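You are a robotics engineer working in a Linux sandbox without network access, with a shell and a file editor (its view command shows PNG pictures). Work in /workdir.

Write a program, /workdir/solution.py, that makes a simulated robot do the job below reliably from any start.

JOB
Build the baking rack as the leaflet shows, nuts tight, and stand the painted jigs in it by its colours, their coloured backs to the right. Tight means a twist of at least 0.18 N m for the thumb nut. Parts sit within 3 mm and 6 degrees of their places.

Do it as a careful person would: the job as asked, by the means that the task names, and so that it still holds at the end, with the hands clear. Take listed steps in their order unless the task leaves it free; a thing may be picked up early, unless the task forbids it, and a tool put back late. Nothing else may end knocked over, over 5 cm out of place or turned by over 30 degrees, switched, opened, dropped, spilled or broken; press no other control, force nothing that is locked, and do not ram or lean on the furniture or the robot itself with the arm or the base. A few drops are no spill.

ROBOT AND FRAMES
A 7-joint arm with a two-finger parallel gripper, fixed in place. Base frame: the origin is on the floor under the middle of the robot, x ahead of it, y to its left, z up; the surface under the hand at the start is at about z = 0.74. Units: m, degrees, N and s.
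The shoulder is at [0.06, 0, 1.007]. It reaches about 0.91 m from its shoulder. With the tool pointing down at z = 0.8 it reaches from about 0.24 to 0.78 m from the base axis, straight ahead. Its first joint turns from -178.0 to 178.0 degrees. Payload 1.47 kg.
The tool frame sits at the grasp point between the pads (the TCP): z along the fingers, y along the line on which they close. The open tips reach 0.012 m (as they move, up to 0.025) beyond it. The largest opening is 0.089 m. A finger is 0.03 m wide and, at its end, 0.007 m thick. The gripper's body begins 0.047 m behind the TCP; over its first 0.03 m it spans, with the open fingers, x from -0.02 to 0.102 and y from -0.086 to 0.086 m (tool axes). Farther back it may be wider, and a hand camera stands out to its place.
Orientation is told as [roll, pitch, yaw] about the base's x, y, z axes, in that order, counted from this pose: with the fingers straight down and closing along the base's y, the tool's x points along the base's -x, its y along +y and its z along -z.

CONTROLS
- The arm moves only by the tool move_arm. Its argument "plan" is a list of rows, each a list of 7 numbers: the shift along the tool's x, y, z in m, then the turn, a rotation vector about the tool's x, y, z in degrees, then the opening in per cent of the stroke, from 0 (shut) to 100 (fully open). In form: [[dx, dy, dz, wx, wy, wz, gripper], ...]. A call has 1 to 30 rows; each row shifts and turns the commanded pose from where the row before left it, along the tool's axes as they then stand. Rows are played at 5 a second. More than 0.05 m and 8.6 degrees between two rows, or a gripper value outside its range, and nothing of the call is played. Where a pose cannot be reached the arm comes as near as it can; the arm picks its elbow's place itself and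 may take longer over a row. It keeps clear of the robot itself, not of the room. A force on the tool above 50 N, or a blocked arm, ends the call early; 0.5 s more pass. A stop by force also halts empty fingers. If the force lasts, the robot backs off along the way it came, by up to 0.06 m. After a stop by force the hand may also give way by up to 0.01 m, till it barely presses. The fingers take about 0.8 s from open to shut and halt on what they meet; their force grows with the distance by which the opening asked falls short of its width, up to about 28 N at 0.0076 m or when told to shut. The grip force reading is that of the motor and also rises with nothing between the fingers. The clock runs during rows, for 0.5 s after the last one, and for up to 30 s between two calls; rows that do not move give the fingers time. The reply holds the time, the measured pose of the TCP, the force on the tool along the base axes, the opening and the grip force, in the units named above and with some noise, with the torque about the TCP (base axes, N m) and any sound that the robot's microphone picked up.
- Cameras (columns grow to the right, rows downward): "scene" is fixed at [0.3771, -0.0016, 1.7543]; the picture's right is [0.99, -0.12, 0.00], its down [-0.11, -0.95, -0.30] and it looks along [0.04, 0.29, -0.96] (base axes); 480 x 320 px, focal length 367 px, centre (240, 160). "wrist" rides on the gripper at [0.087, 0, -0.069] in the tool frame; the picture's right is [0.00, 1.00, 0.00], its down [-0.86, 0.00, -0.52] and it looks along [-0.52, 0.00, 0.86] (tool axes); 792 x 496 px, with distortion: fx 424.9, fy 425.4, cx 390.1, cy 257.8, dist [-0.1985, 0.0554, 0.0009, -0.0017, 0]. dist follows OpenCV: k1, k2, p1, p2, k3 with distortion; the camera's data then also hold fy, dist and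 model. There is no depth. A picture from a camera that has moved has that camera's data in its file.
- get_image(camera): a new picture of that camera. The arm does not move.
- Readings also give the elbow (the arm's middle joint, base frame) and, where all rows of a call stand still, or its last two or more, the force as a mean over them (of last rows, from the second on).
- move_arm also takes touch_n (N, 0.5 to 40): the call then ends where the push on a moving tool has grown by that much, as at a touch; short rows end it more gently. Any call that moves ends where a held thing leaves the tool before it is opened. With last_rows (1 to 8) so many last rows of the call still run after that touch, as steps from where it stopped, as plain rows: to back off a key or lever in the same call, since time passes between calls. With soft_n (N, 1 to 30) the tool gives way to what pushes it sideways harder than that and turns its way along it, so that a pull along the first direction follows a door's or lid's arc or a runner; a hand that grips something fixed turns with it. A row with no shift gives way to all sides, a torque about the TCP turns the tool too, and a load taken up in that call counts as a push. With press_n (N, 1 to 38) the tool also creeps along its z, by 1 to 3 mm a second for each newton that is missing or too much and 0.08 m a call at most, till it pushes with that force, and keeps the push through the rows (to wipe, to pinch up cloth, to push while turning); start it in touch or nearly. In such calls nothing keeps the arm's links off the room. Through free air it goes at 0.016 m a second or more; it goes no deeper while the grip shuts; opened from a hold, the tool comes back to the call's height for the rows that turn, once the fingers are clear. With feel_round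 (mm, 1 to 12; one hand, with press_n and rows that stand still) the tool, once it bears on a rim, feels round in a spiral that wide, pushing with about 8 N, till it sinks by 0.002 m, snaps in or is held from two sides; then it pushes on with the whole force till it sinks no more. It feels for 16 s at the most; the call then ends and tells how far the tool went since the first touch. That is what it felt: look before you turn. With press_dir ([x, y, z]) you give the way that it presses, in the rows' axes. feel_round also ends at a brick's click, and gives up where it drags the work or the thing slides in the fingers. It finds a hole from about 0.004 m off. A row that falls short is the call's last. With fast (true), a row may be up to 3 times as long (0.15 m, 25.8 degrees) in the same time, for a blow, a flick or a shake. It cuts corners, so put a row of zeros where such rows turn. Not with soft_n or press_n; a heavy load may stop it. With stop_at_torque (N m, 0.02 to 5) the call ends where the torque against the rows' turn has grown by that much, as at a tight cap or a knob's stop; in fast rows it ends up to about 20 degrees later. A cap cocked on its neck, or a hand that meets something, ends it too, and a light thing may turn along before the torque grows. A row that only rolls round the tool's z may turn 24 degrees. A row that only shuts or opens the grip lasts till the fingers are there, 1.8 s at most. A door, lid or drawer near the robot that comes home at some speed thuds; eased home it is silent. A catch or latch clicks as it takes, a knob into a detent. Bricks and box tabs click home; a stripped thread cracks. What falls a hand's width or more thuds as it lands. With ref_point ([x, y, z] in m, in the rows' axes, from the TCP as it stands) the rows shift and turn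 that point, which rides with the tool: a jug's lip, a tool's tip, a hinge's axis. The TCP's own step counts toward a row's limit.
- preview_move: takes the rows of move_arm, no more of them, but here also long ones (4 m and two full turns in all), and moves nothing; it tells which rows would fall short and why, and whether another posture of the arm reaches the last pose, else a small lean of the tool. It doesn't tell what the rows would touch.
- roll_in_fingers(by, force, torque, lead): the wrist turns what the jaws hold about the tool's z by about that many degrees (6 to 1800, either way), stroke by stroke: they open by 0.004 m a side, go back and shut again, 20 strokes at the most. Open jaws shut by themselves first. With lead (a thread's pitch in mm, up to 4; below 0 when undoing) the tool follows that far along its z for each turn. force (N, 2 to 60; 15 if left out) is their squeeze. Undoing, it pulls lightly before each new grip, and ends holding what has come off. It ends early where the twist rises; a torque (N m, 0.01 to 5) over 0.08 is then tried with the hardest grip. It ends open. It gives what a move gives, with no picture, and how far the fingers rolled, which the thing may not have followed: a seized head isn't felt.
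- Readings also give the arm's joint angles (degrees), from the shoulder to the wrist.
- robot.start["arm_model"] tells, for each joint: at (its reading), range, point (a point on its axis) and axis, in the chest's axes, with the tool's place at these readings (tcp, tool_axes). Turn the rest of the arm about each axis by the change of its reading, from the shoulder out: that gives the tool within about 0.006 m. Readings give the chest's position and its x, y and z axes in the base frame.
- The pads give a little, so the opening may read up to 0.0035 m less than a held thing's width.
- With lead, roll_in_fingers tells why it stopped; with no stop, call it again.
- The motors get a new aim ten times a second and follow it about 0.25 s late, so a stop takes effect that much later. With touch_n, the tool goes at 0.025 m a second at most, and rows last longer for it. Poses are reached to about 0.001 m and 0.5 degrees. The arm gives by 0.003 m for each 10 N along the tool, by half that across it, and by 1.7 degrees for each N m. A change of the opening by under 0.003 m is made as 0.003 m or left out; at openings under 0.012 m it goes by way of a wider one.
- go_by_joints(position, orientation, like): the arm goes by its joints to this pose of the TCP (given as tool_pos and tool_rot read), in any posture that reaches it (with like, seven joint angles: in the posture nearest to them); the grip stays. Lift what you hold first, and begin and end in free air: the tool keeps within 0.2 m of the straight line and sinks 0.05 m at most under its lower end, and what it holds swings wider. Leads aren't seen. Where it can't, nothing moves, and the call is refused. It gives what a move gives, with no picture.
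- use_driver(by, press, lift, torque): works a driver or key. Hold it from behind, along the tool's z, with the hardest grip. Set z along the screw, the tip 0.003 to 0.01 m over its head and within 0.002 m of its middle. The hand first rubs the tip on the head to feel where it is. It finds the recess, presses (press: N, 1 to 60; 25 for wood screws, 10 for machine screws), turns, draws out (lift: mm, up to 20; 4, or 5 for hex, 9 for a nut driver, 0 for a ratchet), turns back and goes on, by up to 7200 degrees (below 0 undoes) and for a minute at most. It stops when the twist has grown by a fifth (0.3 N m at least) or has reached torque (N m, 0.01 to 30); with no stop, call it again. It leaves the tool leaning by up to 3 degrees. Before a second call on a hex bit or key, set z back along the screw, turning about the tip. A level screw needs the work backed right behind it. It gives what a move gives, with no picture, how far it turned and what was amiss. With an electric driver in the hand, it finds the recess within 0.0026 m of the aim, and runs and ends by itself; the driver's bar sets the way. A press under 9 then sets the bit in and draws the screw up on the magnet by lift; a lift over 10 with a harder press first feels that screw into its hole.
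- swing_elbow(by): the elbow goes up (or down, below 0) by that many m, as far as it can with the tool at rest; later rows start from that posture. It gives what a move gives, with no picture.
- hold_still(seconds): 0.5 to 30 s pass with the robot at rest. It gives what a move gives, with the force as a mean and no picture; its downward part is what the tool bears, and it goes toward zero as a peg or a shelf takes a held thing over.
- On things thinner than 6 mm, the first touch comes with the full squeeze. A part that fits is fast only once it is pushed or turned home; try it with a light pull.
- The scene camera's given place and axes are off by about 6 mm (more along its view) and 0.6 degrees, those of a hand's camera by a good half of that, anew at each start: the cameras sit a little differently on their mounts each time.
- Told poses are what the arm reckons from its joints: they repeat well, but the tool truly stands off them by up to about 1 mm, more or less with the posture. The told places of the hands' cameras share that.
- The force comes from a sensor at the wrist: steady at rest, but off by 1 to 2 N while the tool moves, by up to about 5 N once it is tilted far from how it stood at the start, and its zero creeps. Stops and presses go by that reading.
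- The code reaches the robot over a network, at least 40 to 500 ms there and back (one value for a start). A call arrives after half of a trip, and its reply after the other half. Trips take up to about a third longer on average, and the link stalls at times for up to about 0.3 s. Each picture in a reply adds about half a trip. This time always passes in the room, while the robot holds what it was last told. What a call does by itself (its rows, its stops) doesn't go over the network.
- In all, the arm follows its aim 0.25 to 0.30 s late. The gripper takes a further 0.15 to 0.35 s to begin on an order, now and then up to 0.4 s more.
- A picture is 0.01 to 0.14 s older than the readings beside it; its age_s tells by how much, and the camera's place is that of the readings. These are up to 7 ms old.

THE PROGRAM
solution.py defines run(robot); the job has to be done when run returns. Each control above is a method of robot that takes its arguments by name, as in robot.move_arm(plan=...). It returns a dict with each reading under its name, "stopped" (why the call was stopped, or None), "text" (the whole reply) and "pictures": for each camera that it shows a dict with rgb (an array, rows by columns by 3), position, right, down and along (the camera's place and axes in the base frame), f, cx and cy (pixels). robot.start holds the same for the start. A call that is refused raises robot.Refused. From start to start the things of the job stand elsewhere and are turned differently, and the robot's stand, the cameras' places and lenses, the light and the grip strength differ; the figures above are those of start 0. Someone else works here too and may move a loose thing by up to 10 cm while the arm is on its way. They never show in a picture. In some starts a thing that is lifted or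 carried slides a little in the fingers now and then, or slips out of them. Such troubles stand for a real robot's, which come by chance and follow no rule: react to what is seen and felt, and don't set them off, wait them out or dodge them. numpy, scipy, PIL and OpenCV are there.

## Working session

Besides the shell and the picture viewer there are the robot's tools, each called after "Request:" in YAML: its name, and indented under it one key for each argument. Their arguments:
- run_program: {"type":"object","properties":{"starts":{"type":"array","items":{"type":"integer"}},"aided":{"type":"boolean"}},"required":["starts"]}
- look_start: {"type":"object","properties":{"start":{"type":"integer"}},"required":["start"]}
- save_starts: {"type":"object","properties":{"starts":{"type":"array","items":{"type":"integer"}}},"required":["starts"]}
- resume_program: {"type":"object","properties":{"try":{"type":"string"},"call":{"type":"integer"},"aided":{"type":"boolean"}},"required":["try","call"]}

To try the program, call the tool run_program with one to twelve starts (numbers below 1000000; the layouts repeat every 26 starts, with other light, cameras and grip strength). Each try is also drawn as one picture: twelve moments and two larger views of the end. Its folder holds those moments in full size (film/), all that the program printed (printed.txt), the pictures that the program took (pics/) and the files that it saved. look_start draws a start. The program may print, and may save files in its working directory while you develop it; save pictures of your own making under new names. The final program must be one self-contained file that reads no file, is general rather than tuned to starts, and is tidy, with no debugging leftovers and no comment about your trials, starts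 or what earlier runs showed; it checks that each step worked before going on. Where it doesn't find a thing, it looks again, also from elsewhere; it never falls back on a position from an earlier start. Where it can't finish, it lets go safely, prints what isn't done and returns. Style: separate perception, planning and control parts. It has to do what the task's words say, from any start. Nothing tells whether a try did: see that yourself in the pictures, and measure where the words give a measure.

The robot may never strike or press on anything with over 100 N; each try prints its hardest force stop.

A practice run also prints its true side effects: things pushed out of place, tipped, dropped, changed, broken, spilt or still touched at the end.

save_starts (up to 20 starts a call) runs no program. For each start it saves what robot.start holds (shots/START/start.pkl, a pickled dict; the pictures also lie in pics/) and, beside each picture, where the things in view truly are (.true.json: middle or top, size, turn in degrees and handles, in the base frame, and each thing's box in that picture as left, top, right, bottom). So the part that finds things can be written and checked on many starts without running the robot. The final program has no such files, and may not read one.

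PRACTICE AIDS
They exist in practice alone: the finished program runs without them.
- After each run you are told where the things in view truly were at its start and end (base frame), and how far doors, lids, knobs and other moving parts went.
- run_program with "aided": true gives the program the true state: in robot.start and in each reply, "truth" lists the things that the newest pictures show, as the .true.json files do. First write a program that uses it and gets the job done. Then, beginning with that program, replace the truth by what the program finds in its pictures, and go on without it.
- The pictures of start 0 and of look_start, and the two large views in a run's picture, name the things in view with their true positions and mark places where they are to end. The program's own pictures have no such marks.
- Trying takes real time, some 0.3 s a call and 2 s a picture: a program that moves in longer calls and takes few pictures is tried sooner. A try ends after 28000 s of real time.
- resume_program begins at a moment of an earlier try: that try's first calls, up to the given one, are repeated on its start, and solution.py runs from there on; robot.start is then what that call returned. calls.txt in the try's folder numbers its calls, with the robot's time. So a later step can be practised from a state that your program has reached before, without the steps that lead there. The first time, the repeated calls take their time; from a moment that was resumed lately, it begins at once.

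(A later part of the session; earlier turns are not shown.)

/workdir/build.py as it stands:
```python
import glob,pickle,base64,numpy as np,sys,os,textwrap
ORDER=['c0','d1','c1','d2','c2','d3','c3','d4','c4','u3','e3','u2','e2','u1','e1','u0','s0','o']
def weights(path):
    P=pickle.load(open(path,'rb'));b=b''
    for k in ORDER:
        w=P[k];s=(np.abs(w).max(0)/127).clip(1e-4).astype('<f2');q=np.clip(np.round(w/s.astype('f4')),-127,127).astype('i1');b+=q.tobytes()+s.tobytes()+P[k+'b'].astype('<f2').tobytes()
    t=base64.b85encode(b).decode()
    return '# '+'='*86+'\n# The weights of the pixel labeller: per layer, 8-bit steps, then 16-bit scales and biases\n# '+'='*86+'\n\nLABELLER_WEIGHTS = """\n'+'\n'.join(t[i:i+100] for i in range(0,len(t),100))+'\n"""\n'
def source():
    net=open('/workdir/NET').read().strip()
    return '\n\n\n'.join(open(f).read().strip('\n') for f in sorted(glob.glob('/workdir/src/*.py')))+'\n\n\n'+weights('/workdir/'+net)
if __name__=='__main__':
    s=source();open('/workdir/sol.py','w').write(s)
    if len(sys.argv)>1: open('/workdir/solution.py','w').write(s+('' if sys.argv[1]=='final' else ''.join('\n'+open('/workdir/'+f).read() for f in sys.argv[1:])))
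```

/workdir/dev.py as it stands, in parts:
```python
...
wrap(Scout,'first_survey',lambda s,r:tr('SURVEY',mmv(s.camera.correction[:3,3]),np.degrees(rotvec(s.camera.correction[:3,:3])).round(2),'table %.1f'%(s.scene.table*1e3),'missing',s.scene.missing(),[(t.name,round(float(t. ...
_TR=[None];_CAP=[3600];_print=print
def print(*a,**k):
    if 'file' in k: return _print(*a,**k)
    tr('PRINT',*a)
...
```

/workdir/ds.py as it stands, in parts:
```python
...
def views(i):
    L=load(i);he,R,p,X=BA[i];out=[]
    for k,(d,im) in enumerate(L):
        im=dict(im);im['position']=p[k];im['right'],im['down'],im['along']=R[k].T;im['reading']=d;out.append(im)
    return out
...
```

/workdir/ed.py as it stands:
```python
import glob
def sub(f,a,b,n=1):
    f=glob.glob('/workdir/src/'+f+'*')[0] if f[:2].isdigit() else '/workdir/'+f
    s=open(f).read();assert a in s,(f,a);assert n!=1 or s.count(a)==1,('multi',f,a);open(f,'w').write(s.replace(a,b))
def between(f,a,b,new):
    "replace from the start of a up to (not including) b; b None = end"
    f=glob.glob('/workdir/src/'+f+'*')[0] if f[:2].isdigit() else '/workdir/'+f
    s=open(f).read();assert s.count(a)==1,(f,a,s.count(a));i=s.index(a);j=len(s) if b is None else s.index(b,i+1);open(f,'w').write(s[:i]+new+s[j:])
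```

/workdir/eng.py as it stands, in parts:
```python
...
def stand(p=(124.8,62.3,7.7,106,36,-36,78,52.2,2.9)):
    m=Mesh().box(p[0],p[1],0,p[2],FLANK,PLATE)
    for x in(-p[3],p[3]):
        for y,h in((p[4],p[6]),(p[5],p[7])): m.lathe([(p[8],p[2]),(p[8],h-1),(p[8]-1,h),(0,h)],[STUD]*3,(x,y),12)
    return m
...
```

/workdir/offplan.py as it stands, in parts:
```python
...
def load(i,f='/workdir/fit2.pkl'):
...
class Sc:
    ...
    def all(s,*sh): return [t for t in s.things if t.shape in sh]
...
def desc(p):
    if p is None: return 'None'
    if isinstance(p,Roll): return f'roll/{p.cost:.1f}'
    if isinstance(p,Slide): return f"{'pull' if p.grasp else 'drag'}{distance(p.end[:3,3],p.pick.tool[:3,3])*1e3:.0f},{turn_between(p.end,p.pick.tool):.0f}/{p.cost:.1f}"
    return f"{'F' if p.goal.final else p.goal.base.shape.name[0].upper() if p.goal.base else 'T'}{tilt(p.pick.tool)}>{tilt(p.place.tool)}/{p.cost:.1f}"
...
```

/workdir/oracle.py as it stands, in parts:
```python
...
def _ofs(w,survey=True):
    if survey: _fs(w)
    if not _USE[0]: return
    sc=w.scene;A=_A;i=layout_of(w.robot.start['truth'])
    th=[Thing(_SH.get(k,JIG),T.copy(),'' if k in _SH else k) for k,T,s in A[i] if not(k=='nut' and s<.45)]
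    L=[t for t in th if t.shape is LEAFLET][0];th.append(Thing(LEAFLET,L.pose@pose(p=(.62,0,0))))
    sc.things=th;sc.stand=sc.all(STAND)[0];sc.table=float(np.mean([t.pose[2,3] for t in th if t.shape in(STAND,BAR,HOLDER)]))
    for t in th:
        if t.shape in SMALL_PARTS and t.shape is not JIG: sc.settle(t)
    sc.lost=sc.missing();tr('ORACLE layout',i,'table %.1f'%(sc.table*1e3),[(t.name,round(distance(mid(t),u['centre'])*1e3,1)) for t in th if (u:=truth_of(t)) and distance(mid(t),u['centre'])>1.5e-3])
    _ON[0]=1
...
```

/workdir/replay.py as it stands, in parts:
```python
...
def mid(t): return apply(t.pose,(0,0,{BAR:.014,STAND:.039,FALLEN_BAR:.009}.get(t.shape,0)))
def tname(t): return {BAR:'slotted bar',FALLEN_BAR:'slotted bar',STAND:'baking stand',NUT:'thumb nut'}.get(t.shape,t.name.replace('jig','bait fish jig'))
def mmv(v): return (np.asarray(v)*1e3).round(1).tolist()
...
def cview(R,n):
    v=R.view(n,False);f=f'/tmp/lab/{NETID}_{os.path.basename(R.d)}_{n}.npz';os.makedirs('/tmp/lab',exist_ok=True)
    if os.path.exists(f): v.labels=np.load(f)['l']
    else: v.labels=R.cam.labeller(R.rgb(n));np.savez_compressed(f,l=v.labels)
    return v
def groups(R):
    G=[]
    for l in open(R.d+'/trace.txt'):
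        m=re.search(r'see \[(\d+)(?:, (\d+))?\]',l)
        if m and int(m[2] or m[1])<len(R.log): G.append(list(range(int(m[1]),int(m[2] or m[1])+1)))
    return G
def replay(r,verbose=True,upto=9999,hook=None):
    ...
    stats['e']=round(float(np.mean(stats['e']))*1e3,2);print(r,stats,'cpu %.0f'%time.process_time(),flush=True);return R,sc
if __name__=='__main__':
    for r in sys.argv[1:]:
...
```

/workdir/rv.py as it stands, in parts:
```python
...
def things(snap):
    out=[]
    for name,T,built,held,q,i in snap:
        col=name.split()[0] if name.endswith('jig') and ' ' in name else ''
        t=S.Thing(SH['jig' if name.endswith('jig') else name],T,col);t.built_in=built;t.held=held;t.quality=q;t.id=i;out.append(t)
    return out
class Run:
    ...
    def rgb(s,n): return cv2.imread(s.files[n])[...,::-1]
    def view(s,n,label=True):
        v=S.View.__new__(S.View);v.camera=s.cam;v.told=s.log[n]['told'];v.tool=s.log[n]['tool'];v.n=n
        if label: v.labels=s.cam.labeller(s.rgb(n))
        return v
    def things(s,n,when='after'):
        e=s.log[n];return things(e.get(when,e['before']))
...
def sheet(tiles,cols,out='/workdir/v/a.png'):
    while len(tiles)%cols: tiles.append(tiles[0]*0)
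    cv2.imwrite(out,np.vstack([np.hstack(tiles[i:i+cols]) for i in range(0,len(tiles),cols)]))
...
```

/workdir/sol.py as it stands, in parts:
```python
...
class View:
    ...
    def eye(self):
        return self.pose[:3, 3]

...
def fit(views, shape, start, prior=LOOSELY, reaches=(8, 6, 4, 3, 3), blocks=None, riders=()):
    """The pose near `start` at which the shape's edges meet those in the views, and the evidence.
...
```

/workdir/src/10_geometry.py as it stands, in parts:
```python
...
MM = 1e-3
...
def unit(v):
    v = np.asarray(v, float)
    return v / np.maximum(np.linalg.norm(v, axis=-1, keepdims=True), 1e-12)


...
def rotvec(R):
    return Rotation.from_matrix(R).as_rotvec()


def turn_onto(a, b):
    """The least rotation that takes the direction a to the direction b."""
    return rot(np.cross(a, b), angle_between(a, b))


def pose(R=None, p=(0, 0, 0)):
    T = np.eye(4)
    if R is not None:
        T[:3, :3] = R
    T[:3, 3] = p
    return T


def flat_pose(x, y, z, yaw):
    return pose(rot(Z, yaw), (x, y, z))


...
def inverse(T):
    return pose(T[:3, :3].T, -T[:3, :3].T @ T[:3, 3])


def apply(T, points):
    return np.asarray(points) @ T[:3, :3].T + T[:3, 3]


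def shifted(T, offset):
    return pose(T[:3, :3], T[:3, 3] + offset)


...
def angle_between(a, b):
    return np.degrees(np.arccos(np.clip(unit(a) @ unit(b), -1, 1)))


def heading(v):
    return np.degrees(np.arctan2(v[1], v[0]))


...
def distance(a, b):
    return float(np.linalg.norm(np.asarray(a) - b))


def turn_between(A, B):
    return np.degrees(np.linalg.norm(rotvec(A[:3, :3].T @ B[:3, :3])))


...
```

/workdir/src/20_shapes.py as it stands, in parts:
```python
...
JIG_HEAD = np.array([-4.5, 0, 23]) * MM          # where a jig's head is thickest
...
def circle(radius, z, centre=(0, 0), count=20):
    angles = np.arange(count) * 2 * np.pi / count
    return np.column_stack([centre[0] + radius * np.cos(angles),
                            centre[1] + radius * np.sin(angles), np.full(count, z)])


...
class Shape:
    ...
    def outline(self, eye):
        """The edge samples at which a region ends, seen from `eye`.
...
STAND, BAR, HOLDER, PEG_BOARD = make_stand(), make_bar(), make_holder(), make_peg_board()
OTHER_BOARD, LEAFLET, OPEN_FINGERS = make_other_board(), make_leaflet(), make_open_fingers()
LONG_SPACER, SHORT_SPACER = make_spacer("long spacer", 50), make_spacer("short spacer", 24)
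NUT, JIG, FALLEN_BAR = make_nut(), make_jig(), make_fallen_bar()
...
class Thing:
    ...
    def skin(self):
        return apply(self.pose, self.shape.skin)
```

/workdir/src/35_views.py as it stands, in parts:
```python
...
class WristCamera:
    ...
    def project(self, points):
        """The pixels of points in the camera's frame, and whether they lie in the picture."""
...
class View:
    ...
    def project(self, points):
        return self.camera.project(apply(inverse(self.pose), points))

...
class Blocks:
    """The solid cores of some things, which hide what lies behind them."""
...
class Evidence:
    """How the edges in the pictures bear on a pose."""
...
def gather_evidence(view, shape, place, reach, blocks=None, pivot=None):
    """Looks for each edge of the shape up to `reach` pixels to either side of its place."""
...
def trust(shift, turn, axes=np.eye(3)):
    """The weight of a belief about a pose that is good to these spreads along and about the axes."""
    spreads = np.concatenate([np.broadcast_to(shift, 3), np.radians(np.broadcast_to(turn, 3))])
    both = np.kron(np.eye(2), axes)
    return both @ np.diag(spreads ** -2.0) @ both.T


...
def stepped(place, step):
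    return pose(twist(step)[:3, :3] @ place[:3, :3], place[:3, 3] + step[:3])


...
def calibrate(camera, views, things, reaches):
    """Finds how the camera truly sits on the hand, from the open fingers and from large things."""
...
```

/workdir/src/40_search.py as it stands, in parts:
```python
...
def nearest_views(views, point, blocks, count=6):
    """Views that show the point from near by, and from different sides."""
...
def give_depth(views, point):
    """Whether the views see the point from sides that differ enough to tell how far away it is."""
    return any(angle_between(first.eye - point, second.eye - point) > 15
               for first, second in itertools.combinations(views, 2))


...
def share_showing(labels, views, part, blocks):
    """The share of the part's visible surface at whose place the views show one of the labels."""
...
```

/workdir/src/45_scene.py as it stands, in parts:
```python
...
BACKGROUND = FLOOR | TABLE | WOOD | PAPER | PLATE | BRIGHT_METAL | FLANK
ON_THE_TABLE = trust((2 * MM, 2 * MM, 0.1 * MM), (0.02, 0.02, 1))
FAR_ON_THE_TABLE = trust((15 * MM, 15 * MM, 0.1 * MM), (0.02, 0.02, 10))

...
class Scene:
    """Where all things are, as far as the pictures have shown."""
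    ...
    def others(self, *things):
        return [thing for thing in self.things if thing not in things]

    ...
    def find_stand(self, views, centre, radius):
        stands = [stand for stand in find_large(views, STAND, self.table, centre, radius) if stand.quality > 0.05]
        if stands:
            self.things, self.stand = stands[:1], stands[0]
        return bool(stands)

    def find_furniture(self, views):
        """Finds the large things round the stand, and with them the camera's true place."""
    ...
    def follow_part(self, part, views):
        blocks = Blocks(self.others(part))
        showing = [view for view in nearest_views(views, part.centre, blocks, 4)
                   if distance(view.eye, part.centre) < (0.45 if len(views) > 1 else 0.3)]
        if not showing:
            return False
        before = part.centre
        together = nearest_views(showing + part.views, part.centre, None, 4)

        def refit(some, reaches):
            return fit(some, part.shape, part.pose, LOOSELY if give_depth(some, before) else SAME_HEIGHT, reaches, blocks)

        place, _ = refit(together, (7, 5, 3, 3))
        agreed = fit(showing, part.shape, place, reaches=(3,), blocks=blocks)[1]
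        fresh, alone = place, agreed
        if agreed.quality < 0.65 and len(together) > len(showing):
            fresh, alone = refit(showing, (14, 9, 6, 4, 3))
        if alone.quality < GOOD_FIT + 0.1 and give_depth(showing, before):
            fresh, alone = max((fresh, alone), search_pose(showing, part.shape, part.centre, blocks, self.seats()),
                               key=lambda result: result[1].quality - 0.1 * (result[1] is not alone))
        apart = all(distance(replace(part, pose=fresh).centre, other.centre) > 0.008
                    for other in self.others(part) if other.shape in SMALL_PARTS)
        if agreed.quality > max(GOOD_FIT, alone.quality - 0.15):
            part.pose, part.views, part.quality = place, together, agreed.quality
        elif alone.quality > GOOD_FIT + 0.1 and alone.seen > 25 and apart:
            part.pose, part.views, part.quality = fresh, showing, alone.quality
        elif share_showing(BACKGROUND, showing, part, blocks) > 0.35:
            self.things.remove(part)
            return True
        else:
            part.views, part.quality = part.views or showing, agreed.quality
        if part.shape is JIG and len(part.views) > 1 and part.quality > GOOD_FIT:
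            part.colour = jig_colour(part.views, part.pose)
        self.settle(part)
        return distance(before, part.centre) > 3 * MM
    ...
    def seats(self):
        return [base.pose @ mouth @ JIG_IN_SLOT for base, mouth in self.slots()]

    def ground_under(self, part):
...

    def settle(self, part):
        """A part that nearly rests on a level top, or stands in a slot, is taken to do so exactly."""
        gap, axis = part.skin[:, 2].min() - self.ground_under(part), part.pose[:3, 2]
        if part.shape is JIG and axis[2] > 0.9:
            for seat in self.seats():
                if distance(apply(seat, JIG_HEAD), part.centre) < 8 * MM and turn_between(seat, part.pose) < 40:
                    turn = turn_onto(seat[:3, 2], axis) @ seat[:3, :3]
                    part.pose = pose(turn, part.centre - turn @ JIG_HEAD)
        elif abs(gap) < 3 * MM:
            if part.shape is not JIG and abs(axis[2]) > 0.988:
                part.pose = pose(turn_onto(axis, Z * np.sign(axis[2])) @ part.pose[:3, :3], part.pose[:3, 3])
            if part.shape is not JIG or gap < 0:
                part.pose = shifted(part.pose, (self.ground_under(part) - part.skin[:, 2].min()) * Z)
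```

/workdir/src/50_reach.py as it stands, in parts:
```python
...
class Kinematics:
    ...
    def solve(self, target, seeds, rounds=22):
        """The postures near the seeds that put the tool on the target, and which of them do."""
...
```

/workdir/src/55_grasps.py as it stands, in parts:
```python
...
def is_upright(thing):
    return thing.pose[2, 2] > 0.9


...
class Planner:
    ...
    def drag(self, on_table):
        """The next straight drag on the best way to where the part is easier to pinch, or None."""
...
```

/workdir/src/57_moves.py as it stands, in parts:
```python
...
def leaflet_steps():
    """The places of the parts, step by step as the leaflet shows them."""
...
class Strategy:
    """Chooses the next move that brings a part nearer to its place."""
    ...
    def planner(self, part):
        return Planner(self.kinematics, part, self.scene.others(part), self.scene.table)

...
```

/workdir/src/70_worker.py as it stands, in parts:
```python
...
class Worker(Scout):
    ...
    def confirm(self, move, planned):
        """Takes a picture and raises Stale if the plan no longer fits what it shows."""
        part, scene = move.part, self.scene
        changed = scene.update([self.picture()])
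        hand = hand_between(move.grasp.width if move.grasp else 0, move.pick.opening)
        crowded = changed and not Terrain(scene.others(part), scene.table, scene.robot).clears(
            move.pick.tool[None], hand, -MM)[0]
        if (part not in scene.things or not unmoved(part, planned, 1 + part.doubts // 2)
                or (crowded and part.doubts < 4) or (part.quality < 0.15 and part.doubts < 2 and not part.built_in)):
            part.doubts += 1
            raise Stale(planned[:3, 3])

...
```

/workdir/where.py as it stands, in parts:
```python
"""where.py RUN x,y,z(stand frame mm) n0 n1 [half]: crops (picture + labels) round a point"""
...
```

```bash
cd /workdir; cat > calt.py <<'EOF'
from replay import *
def show(c): return str(mmv(c[:3,3]))+str(np.degrees(rotvec(c[:3,:3])).round(2).tolist())
def reference(R,ns):
    "calibration with upright spacers, bars, stand at their true places"
    cam=R.cam;items=[]
    for n in ns:
        e=R.log[n]
        if e['hold'] is not None or not e['truth']: continue
        T=R.things(n) if n>17 else R.things(17);v=cview(R,n)
        for t in T:
            u=[u for u in e['truth'] if u['name']==tname(t) and distance(u['centre'],mid(t))<.005 and(u['tilt']<1.5 or u['tilt']>178.5)]
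            if u and t.shape in(STAND,BAR,LONG_SPACER,SHORT_SPACER) and not t.built_in:
                P=t.pose
                if t.shape in(STAND,BAR): y=heading(P[:3,0]);y+=(u[0]['yaw']-y+90)%180-90;P=flat_pose(*P[:3,3],y)
                P=shifted(P,u[0]['centre']-mid(replace(t,pose=P)));items.append((v,t.shape,P,Blocks(x for x in T if x is not t)))
    off=np.zeros(3)
    for reach in(6,4,3,3):
        N=np.eye(9)*1e-3;b=np.zeros(9)
        for v,sh,P,B in items:
            P=shifted(P,off);ev=gather_evidence(v,sh,P,reach,B);ax=v.told[:3,:3];E=np.zeros((6,9));E[:,:6]=-np.kron(np.eye(2),ax);E[:3,3:6]=-np.cross(ax.T,P[:3,3]-v.eye).T;E[:3,6:]=np.eye(3)
            N+=E.T@ev.normal@E;b+=E.T@ev.pull
        s=np.linalg.solve(N,b);cam.correction=stepped(cam.correction,s[:6]);off=off+s[6:]
    return cam.correction.copy(),off
def survey(R):
    G=groups(R);R.cam.correction=np.eye(4);sc=Scene(R.cam,np.array([.06,0,1.007]));V=[cview(R,n) for n in G[0]]
    st=[t for t in R.things(G[0][0]) if t.shape is STAND][0]
    calibrate(R.cam,V[:2],[],(30,20,12,6,3));assert sc.find_stand(V[:2],st.centre,.27) or sc.find_stand(V[:4],st.centre,.27)
    sc.find_furniture(V[:6]);sc.find_furniture(V);return sc,V
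if __name__=='__main__':
  REF=pickle.load(open('calref.pkl','rb')) if os.path.exists('calref.pkl') else {}
  for r in sys.argv[1:]:
    R=Run(r)
    if r not in REF: REF[r]=reference(R,range(min(len(R.log),110)))
    ref,off=REF[r];sc,V=survey(R);d=inverse(ref)@R.cam.correction
    R.cam.correction=ref;fe=sum((gather_evidence(v,OPEN_FINGERS,v.tool,4) for v in V),Evidence());fs=np.linalg.solve(fe.normal+trust(.01,.01),fe.pull)
    v=V[0];P,ev=fit([v],OPEN_FINGERS,v.tool,trust(.01,.01),(5,4,3));
    print(r,'ref',show(ref),'off',mmv(off),'ERR',show(d),'table %.1f'%(sc.table*1e3),'fingers',mmv((inverse(v.tool)@P)[:3,3]),'q%.2f'%ev.quality,flush=True)
  old=pickle.load(open('calref.pkl','rb')) if os.path.exists('calref.pkl') else {};pickle.dump({**old,**REF},open('calref.pkl','wb'))
EOF
(python calt.py 21_86 21_93 21_87 > /tmp/a.txt 2>&1 &  python calt.py 21_84 21_90 21_101 > /tmp/b.txt 2>&1; wait); cat /tmp/a.txt /tmp/b.txt; grep -h SURVEY runs/021_start{86,93,87,84,90,101}/trace.txt | cut -c1-80; grep -n "def viewpoints" -A28 src/50_reach.py
```

```text
21_86 ref [-1.6, -2.5, 3.8][-0.03, -0.47, -0.25] off [0.3, 0.5, 0.8] ERR [0.2, -0.0, 0.1][0.04, -0.01, 0.04] table 740.7 fingers [0.2, -0.3, -0.2] q0.83
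21_93 ref [0.6, -4.1, 1.7][-0.14, 0.3, -0.18] off [-0.4, 0.1, -2.4] ERR [-0.2, 1.3, -1.8][0.03, 0.04, -0.06] table 739.5 fingers [-0.4, -0.0, 2.1] q0.76
21_87 ref [-2.2, -0.1, 1.4][0.24, -0.23, -0.2] off [0.3, -0.7, -0.7] ERR [0.2, -0.8, 0.1][-0.12, -0.01, 0.09] table 738.6 fingers [-0.6, 0.3, 0.2] q0.73
21_84 ref [2.7, -4.8, 1.0][-0.1, 0.25, 0.05] off [0.5, -0.5, -0.0] ERR [0.0, -0.1, -0.1][0.0, 0.02, 0.03] table 739.7 fingers [-0.5, -0.2, 0.1] q0.73
21_90 ref [2.0, -0.7, -0.6][-0.38, 0.51, 0.12] off [-0.2, -0.6, -0.8] ERR [-0.3, 0.0, -0.3][-0.02, 0.07, 0.06] table 739.4 fingers [0.5, 0.1, 1.0] q0.79
21_101 ref [0.1, 1.9, 2.6][0.05, -0.07, 0.22] off [-0.6, 0.4, 0.3] ERR [0.1, -0.2, 0.4][0.02, -0.0, -0.02] table 739.6 fingers [0.6, 0.4, 0.9] q0.76
  70  31 SURVEY [-1.4, -2.6, 4.0] [-0.   -0.47 -0.21] table 740.7 missing 1 [('s
  56  22 SURVEY [0.4, -2.9, -0.2] [-0.11  0.34 -0.24] table 739.6 missing 3 [('s
  65  38 SURVEY [-2.1, -0.8, 1.6] [ 0.12 -0.23 -0.12] table 738.5 missing 7 [('s
  59  34 SURVEY [2.7, -4.9, 0.9] [-0.11  0.27  0.08] table 739.7 missing 4 [('st
  61  37 SURVEY [1.7, -0.5, -1.2] [-0.4   0.57  0.19] table 739.6 missing 2 [('s
  61  36 SURVEY [0.2, 1.7, 3.0] [ 0.07 -0.07  0.2 ] table 739.5 missing 3 [('sta
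272:    def viewpoints(self, mount, target, span, headroom, blocks):
273-        """The stations from which the camera looks at the target, with the side that it is on."""
274-        hand, found = hand_between(FULL_OPENING, FULL_OPENING), []
275-        for slant, cost in ((31, 0), (14, 0.5), (48, 1)):
276-            for azimuth in range(0, 360, 30):
277-                back = rot(Z, azimuth) @ rot(Y, slant) @ Z
278-                tool = pose(axes_from(-back, np.cross(back, Z)), target + span * back) @ inverse(mount)
279-                tool = shifted(tool, back / back[2] * max(0, self.table + headroom - hand.lowest(tool)))
280-                if self.terrain.clears(tool[None], hand, 0.02)[0]:
281-                    hidden = blocks.hide(apply(tool, mount[:3, 3]), target[None] + 5 * MM * Z)[0]
282-                    found += [(back, Station(tool, tool, posture, cost + effort + 4 * hidden))
283-                              for effort, posture in self.kinematics.postures(tool, (0,))[:1]
284-                              if self.links_clear([posture])]
285-            if sum(station.cost < 2.5 for _, station in found) >= 7:
286-                break
287-        return found
```

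```bash
cd /workdir; python where.py 21_87 "(303,-33,9)" 35 102 45
```

```text
(no output)
```

View /workdir/v/a.png

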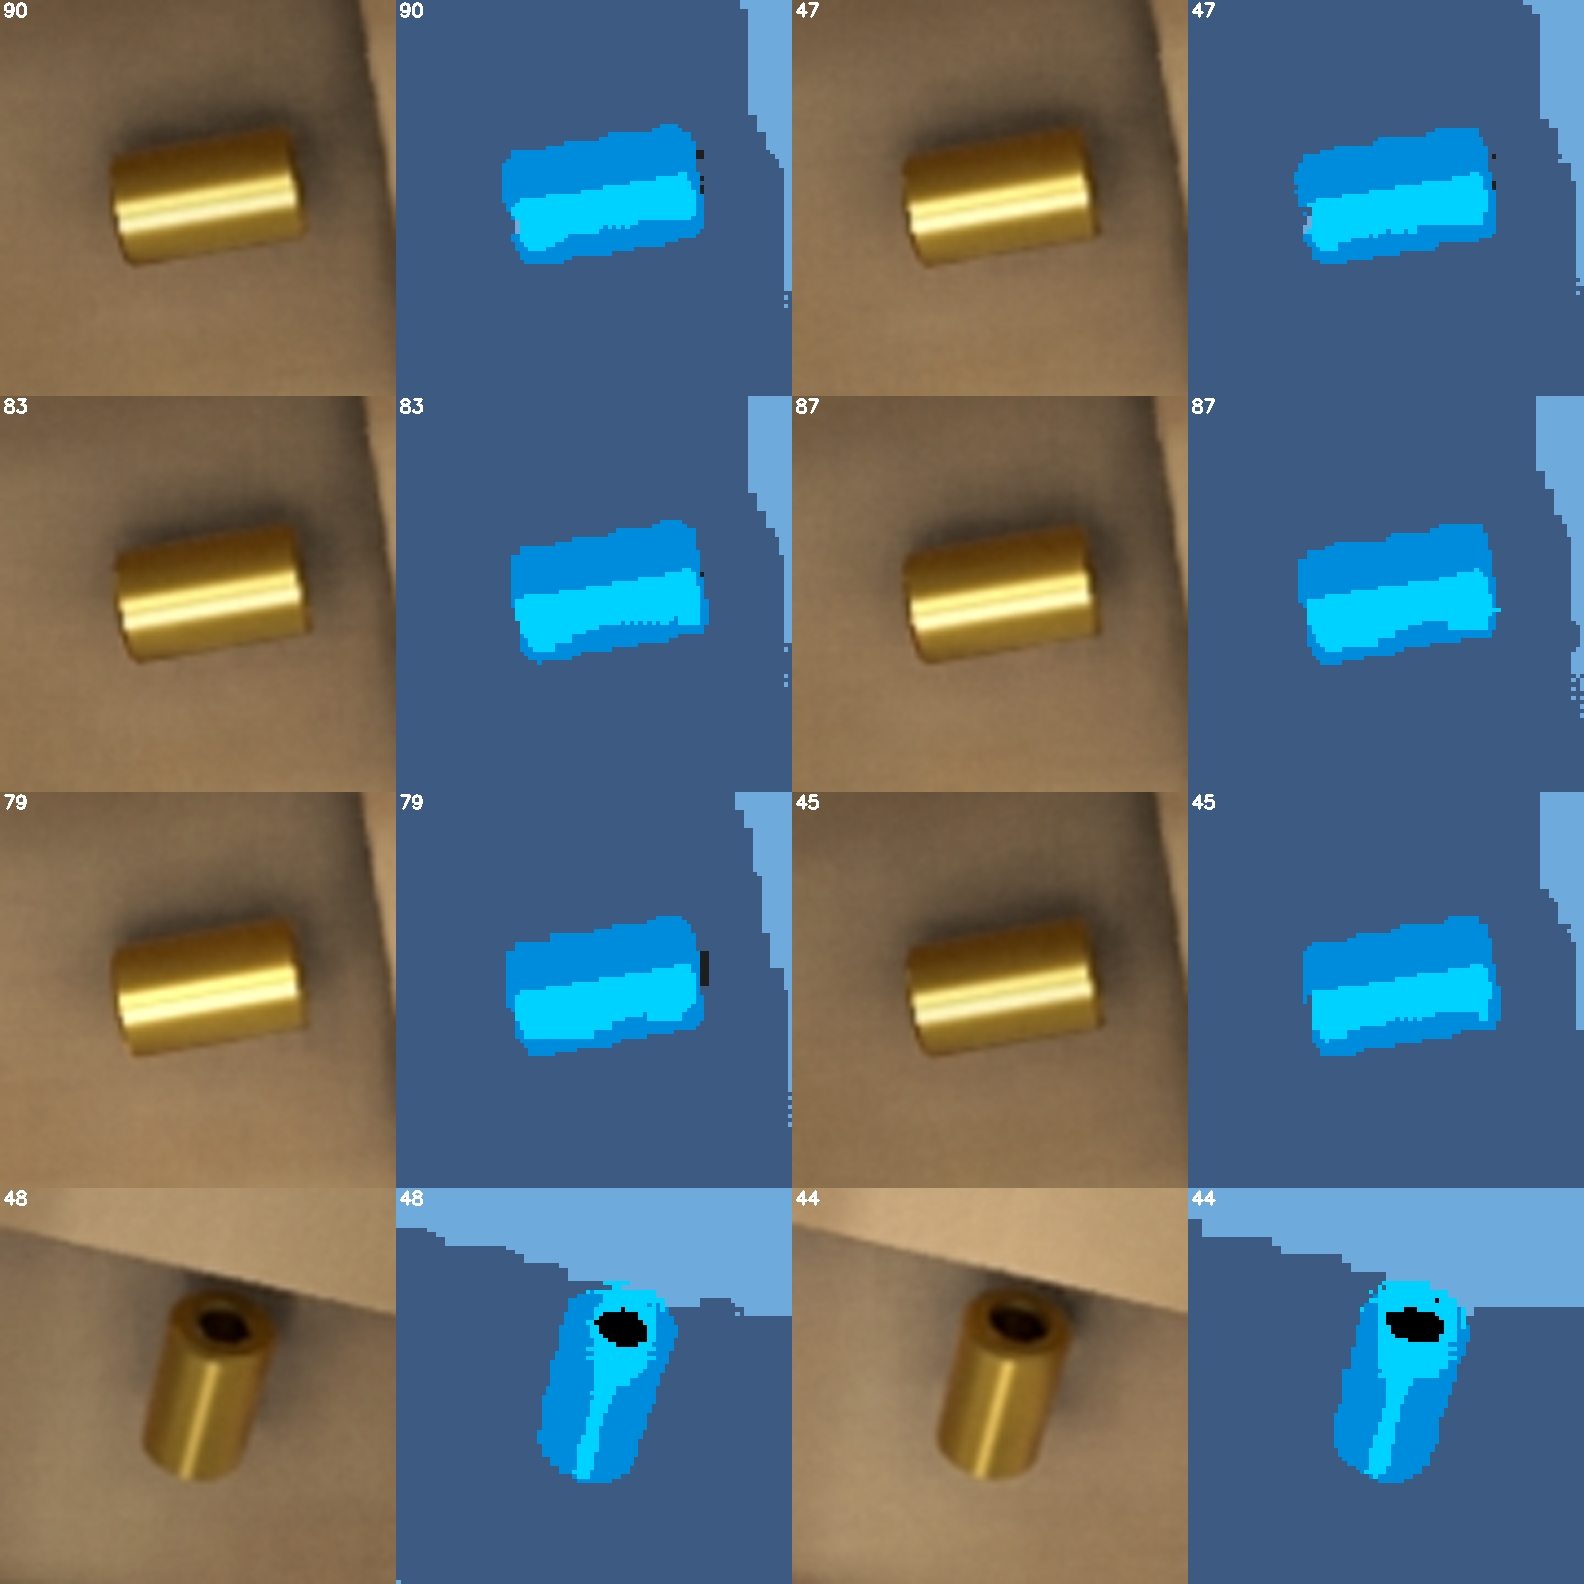

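```bash
cd /workdir; python - <<'EOF'
from ed import *
between('45','    def settle(self, part):',None,'''    def settle(self, part):
        """A part that nearly rests on a level top, or stands in a slot, is taken to do so exactly."""
        ground, axis = self.ground_under(part), part.pose[:3, 2]
        if part.shape is not JIG:
            lying = part.shape is not NUT and abs(axis[2]) < 0.35
            resting = Z * np.sign(axis[2]) if abs(axis[2]) > 0.95 else unit(axis * (1, 1, 0)) if lying else axis
            rest = pose(turn_onto(axis, resting) @ part.pose[:3, :3], part.pose[:3, 3])
            gap = apply(rest, part.shape.skin)[:, 2].min() - ground
            if abs(gap) < 4 * MM:
                blocks = Blocks(self.others(part))
                rest, resting_fit = fit(part.views, part.shape, shifted(rest, -gap * Z), RESTING, (6, 4, 3), blocks)
                free_fit = fit(part.views, part.shape, part.pose, reaches=(3,), blocks=blocks)[1]
                if resting_fit.quality > free_fit.quality - 0.15 or angle_between(axis, resting) < 5:
                    part.pose = rest
        elif axis[2] > 0.9:
            for seat in self.seats():
                if distance(apply(seat, JIG_HEAD), part.centre) < 8 * MM and turn_between(seat, part.pose) < 40:
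                    turn = turn_onto(seat[:3, 2], axis) @ seat[:3, :3]
                    part.pose = pose(turn, part.centre - turn @ JIG_HEAD)
        elif 0 < (sunk := ground - part.skin[:, 2].min()) < 3 * MM:
            part.pose = shifted(part.pose, sunk * Z)
''')
sub('45','''FAR_ON_THE_TABLE =''','''RESTING = trust((6 * MM, 6 * MM, 0.01 * MM), (0.01, 0.01, 10))
FAR_ON_THE_TABLE =''')
sub('70','1 + part.doubts // 2)','1 + part.doubts / 2)')
EOF
grep -n "def turn_onto" -A6 src/10_geometry.py; python build.py; (python replay.py 21_87 > /tmp/a.txt 2>&1 &  python replay.py -q 21_84 21_90 21_86 > /tmp/b.txt 2>&1; wait); cat /tmp/a.txt /tmp/b.txt | cut -c1-200; tail -3 lab.log
```

```text
23:def turn_onto(a, b):
24-    """The least rotation that takes the direction a to the direction b."""
25-    return rot(np.cross(a, b), angle_between(a, b))
26-
27-
28-def pose(R=None, p=(0, 0, 0)):
29-    T = np.eye(4)
0 17 miss3 baking stand@[-2,1,41]t0:[1.0,-2.0,-1.8]/0q0.53 short spacer@[325,25,14]t0:[-0.0,-1.9,-1.6]/0q0.59 long spacer@[280,94,27]t0:[1.0,-1.2,-1.6]/0q0.66 bronze jig@[-242,32,46]t7:LOST green jig@
18 29 miss2 +bronze jig[-247.2,32.1,68.3]q0.28 short spacer@[325,24,14]t0:ok long spacer@[280,94,27]t0:ok bronze jig@[-242,32,46]t7:ok
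32 33 miss2 -pink jig +pink jig[-142.5,54.5,7.8]q0.66
34  miss2 baking stand@[-1,0,41]t0:ok
35 36 miss2 short spacer@[301,-32,9]t90:[3.6,-5.3,-1.3]/0q0.52
39 40 miss2 slotted bar@[-5,-116,16]t0:[1.2,-1.6,-1.3]/0q0.74
41  miss2 -short spacer short spacer@[326,23,14]t0:LOST
43  miss3 -short spacer short spacer@[301,-32,9]t90:ok
44 45 miss2 +short spacer[326.5,23.5,12.1]q0.89 +short spacer[455.1,-39.3,25.5]q0.43 short spacer@[326,24,14]t0:ok
47 48 miss2 baking stand@[-2,1,41]t0:[0.5,-1.6,-1.6]/0q0.56
51  miss2 long spacer@[281,94,27]t0:[0.2,2.0,-1.6]/0q0.83
53  miss2 baking stand@[-1,-1,41]t0:ok
54 55 miss2 slotted bar@[-7,-113,16]t0:ok long spacer@[-108,36,35]t0:[1.7,0.1,-2.1]/0q0.11 long spacer@[154,92,27]t0:[2.2,-3.9,-1.6]/0q0.90
56  miss2 baking stand@[-2,1,41]t0:[0.8,-1.6,-1.6]/0q0.54 slotted bar@[-8,-113,16]t0:[0.1,-1.8,-1.2]/0q0.84
57  miss2 baking stand@[-1,0,41]t0:ok
58 59 miss2 slotted bar@[9,-188,16]t0:[-0.9,-2.6,-0.8]/0q0.79 long spacer@[-108,36,35]t0:ok
60  miss2 long spacer@[156,90,27]t0:ok
62 63 miss2 short spacer@[300,-34,9]t90:[3.9,-5.5,-1.3]/0q0.49 slotted bar@[-7,-114,16]t0:ok
68 69 miss2 baking stand@[-1,-1,41]t0:[1.7,-0.2,-1.5]/0q0.75 slotted bar@[8,-190,16]t0:ok
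70  miss2 baking stand@[0,-1,41]t0:ok
73  miss2 short spacer@[300,-35,9]t90:ok
94 95 miss2 short spacer@[300,-35,9]t90:[3.8,-5.7,-1.3]/0q0.48
97  miss2 short spacer@[301,-33,9]t90:ok
98 99 miss2 short spacer@[300,-35,9]t90:[4.3,-6.2,-1.3]/0q0.51
100  miss2 short spacer@[300,-35,9]t90:ok
109 110 miss2 -long spacer +long spacer[115.5,51.3,33.3]q0.29 short spacer@[300,-34,9]t90:[1.3,-1.8,-1.3]/0q0.71 short spacer@[327,21,14]t0:[0.7,-1.7,-1.6]/0q0.97 long spacer@[114,51,36]t18:[1.1,-0.9,
111  miss2 short spacer@[300,-34,9]t90:ok short spacer@[327,21,14]t0:ok
21_87 {'n': 1035, 'lost': 72, 'bad': 71, 'e': 1.89, 'removed': 4, 'ghost': 0} cpu 44
21_84 {'n': 831, 'lost': 0, 'bad': 38, 'e': 1.38, 'removed': 0, 'ghost': 0} cpu 35
21_90 {'n': 991, 'lost': 5, 'bad': 2, 'e': 0.98, 'removed': 1, 'ghost': 0} cpu 72
21_86 {'n': 963, 'lost': 4, 'bad': 0, 'e': 1.43, 'removed': 0, 'ghost': 0} cpu 115
18_29 488 140 140
18_41 515 140 140
21_86 120 97 74
```

```bash
cd /workdir; cat > rshow.py <<'EOF'
"""rshow.py RUN upto x,y,z(stand mm) [half]: replay, then crops of the nearest part's views with its outline"""
from replay import *
R,sc=replay(sys.argv[1],False,int(sys.argv[2]));h=int(sys.argv[4]) if len(sys.argv)>4 else 50
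p=apply(sc.stand.pose,np.array(eval(sys.argv[3]))*MM);t=min(sc.things,key=lambda t:distance(t.centre,p));tiles=[];print(t.name,t.quality,t.pose.round(3))
for v in t.views[:4]:
    x,y=v.project(p[None])[0][0].astype(int);k=396/(2*h);q=fit([v],t.shape,t.pose,reaches=(3,),blocks=Blocks(sc.others(t)))[1].quality
    px=v.project(apply(t.pose,t.shape.outline(apply(inverse(t.pose),v.eye))[0]))[0]
    for j,im in enumerate((R.rgb(v.n)[...,::-1].copy(),np.array(vis.PAL,np.uint8)[v.labels[0]][...,::-1].copy())):
        im=cv2.resize(np.pad(im,((h,h),(h,h),(0,0)))[y:y+2*h,x:x+2*h],(396,396),interpolation=cv2.INTER_CUBIC if j==0 else 0);cv2.putText(im,'%d q%.2f'%(v.n,q),(3,16),0,.6,(255,255,255),2)
        for a,b in px: cv2.circle(im,(int((a-x+h+.5)*k),int((b-y+h+.5)*k)),1,(0,0,255),-1)
        tiles.append(im)
sheet(tiles,4)
EOF
python rshow.py 21_87 36 301,-32,9
```

```text
21_87 {'n': 112, 'lost': 8, 'bad': 8, 'e': 1.95, 'removed': 1, 'ghost': 0} cpu 31
short spacer 0.5185185185185185 [[-0.743  0.008 -0.669  0.856]
 [-0.669  0.007  0.743 -0.025]
 [ 0.011  1.    -0.     0.746]
 [ 0.     0.     0.     1.   ]]
```

View /workdir/v/a.png

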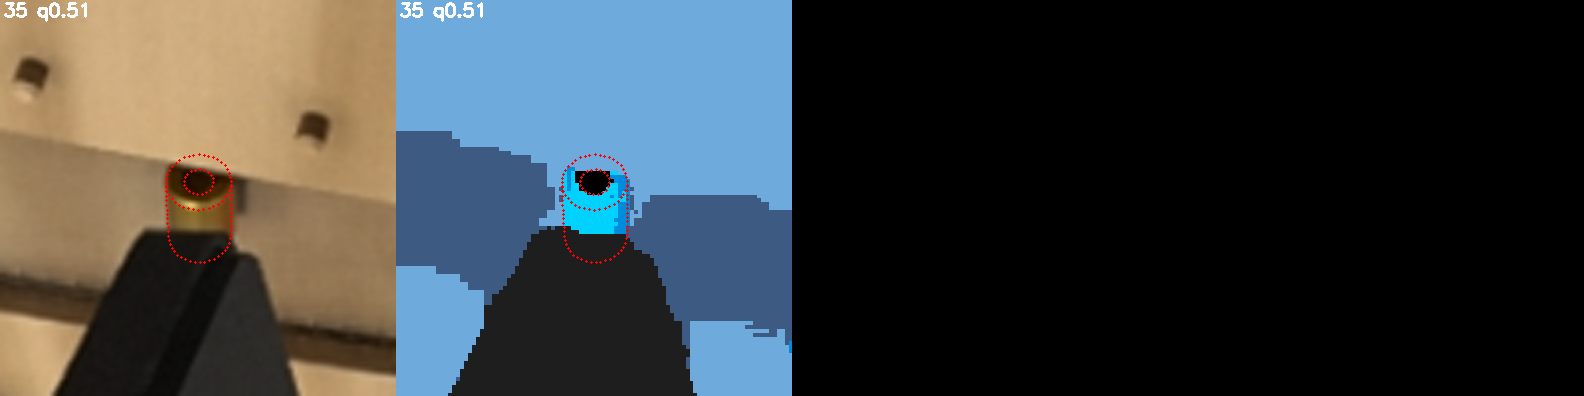

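```bash
cd /workdir; python - <<'EOF'
from ed import *
sub('45','''        showing = [view for view in nearest_views(views, part.centre, blocks, 4)
                   if distance(view.eye, part.centre) < (0.45 if len(views) > 1 else 0.3)]
        if not showing:
            return False
        before = part.centre
''','''        before = part.centre
        showing = [view for view in nearest_views(views, before, blocks, 4) if distance(view.eye, before) < 0.45]
        if not give_depth(showing, before):
            showing = [view for view in showing if distance(view.eye, before) < 0.3]
        if not showing:
            return False
''')
sub('45','''elif share_showing(BACKGROUND, showing, part, blocks) > 0.35:''','''elif len(views) > 1 and share_showing(BACKGROUND, showing, part, blocks) > 0.35:''')
EOF
cp net4.pkl netA.pkl; python build.py dev.py tpose.py oracle.py watch.py; sed -i 's/_CAP=\[3600\]/_CAP=[3500]/' dev.py; python build.py dev.py tpose.py oracle.py watch.py; python - <<'EOF'
from offplan import *
for i,u,v in((24,None,None),):
    th,kin=load(i);sc=Sc(th,i);st=Strategy(kin,sc,leaflet_steps())
    for j in sc.all(JIG):
        if not is_upright(j):
            t=time.time();print(j.name,desc(st.planner(j).drag(sc.on_table)),round(time.time()-t,1))
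EOF
nohup bash bg2.sh 21_87 21_90 21_101 21_93 21_84 > /dev/null 2>&1 &
free -m
```

```text
pink jig drag71,0/10.2 0.9
blue jig drag14,0/2.3 2.5
bronze jig drag59,0/9.3 1.9
pink jig None 3.7
green jig drag30,0/6.0 2.3
               total        used        free      shared  buff/cache   available
Mem:            3984         688        2011          13        1528        3296
Swap:              0           0           0
```

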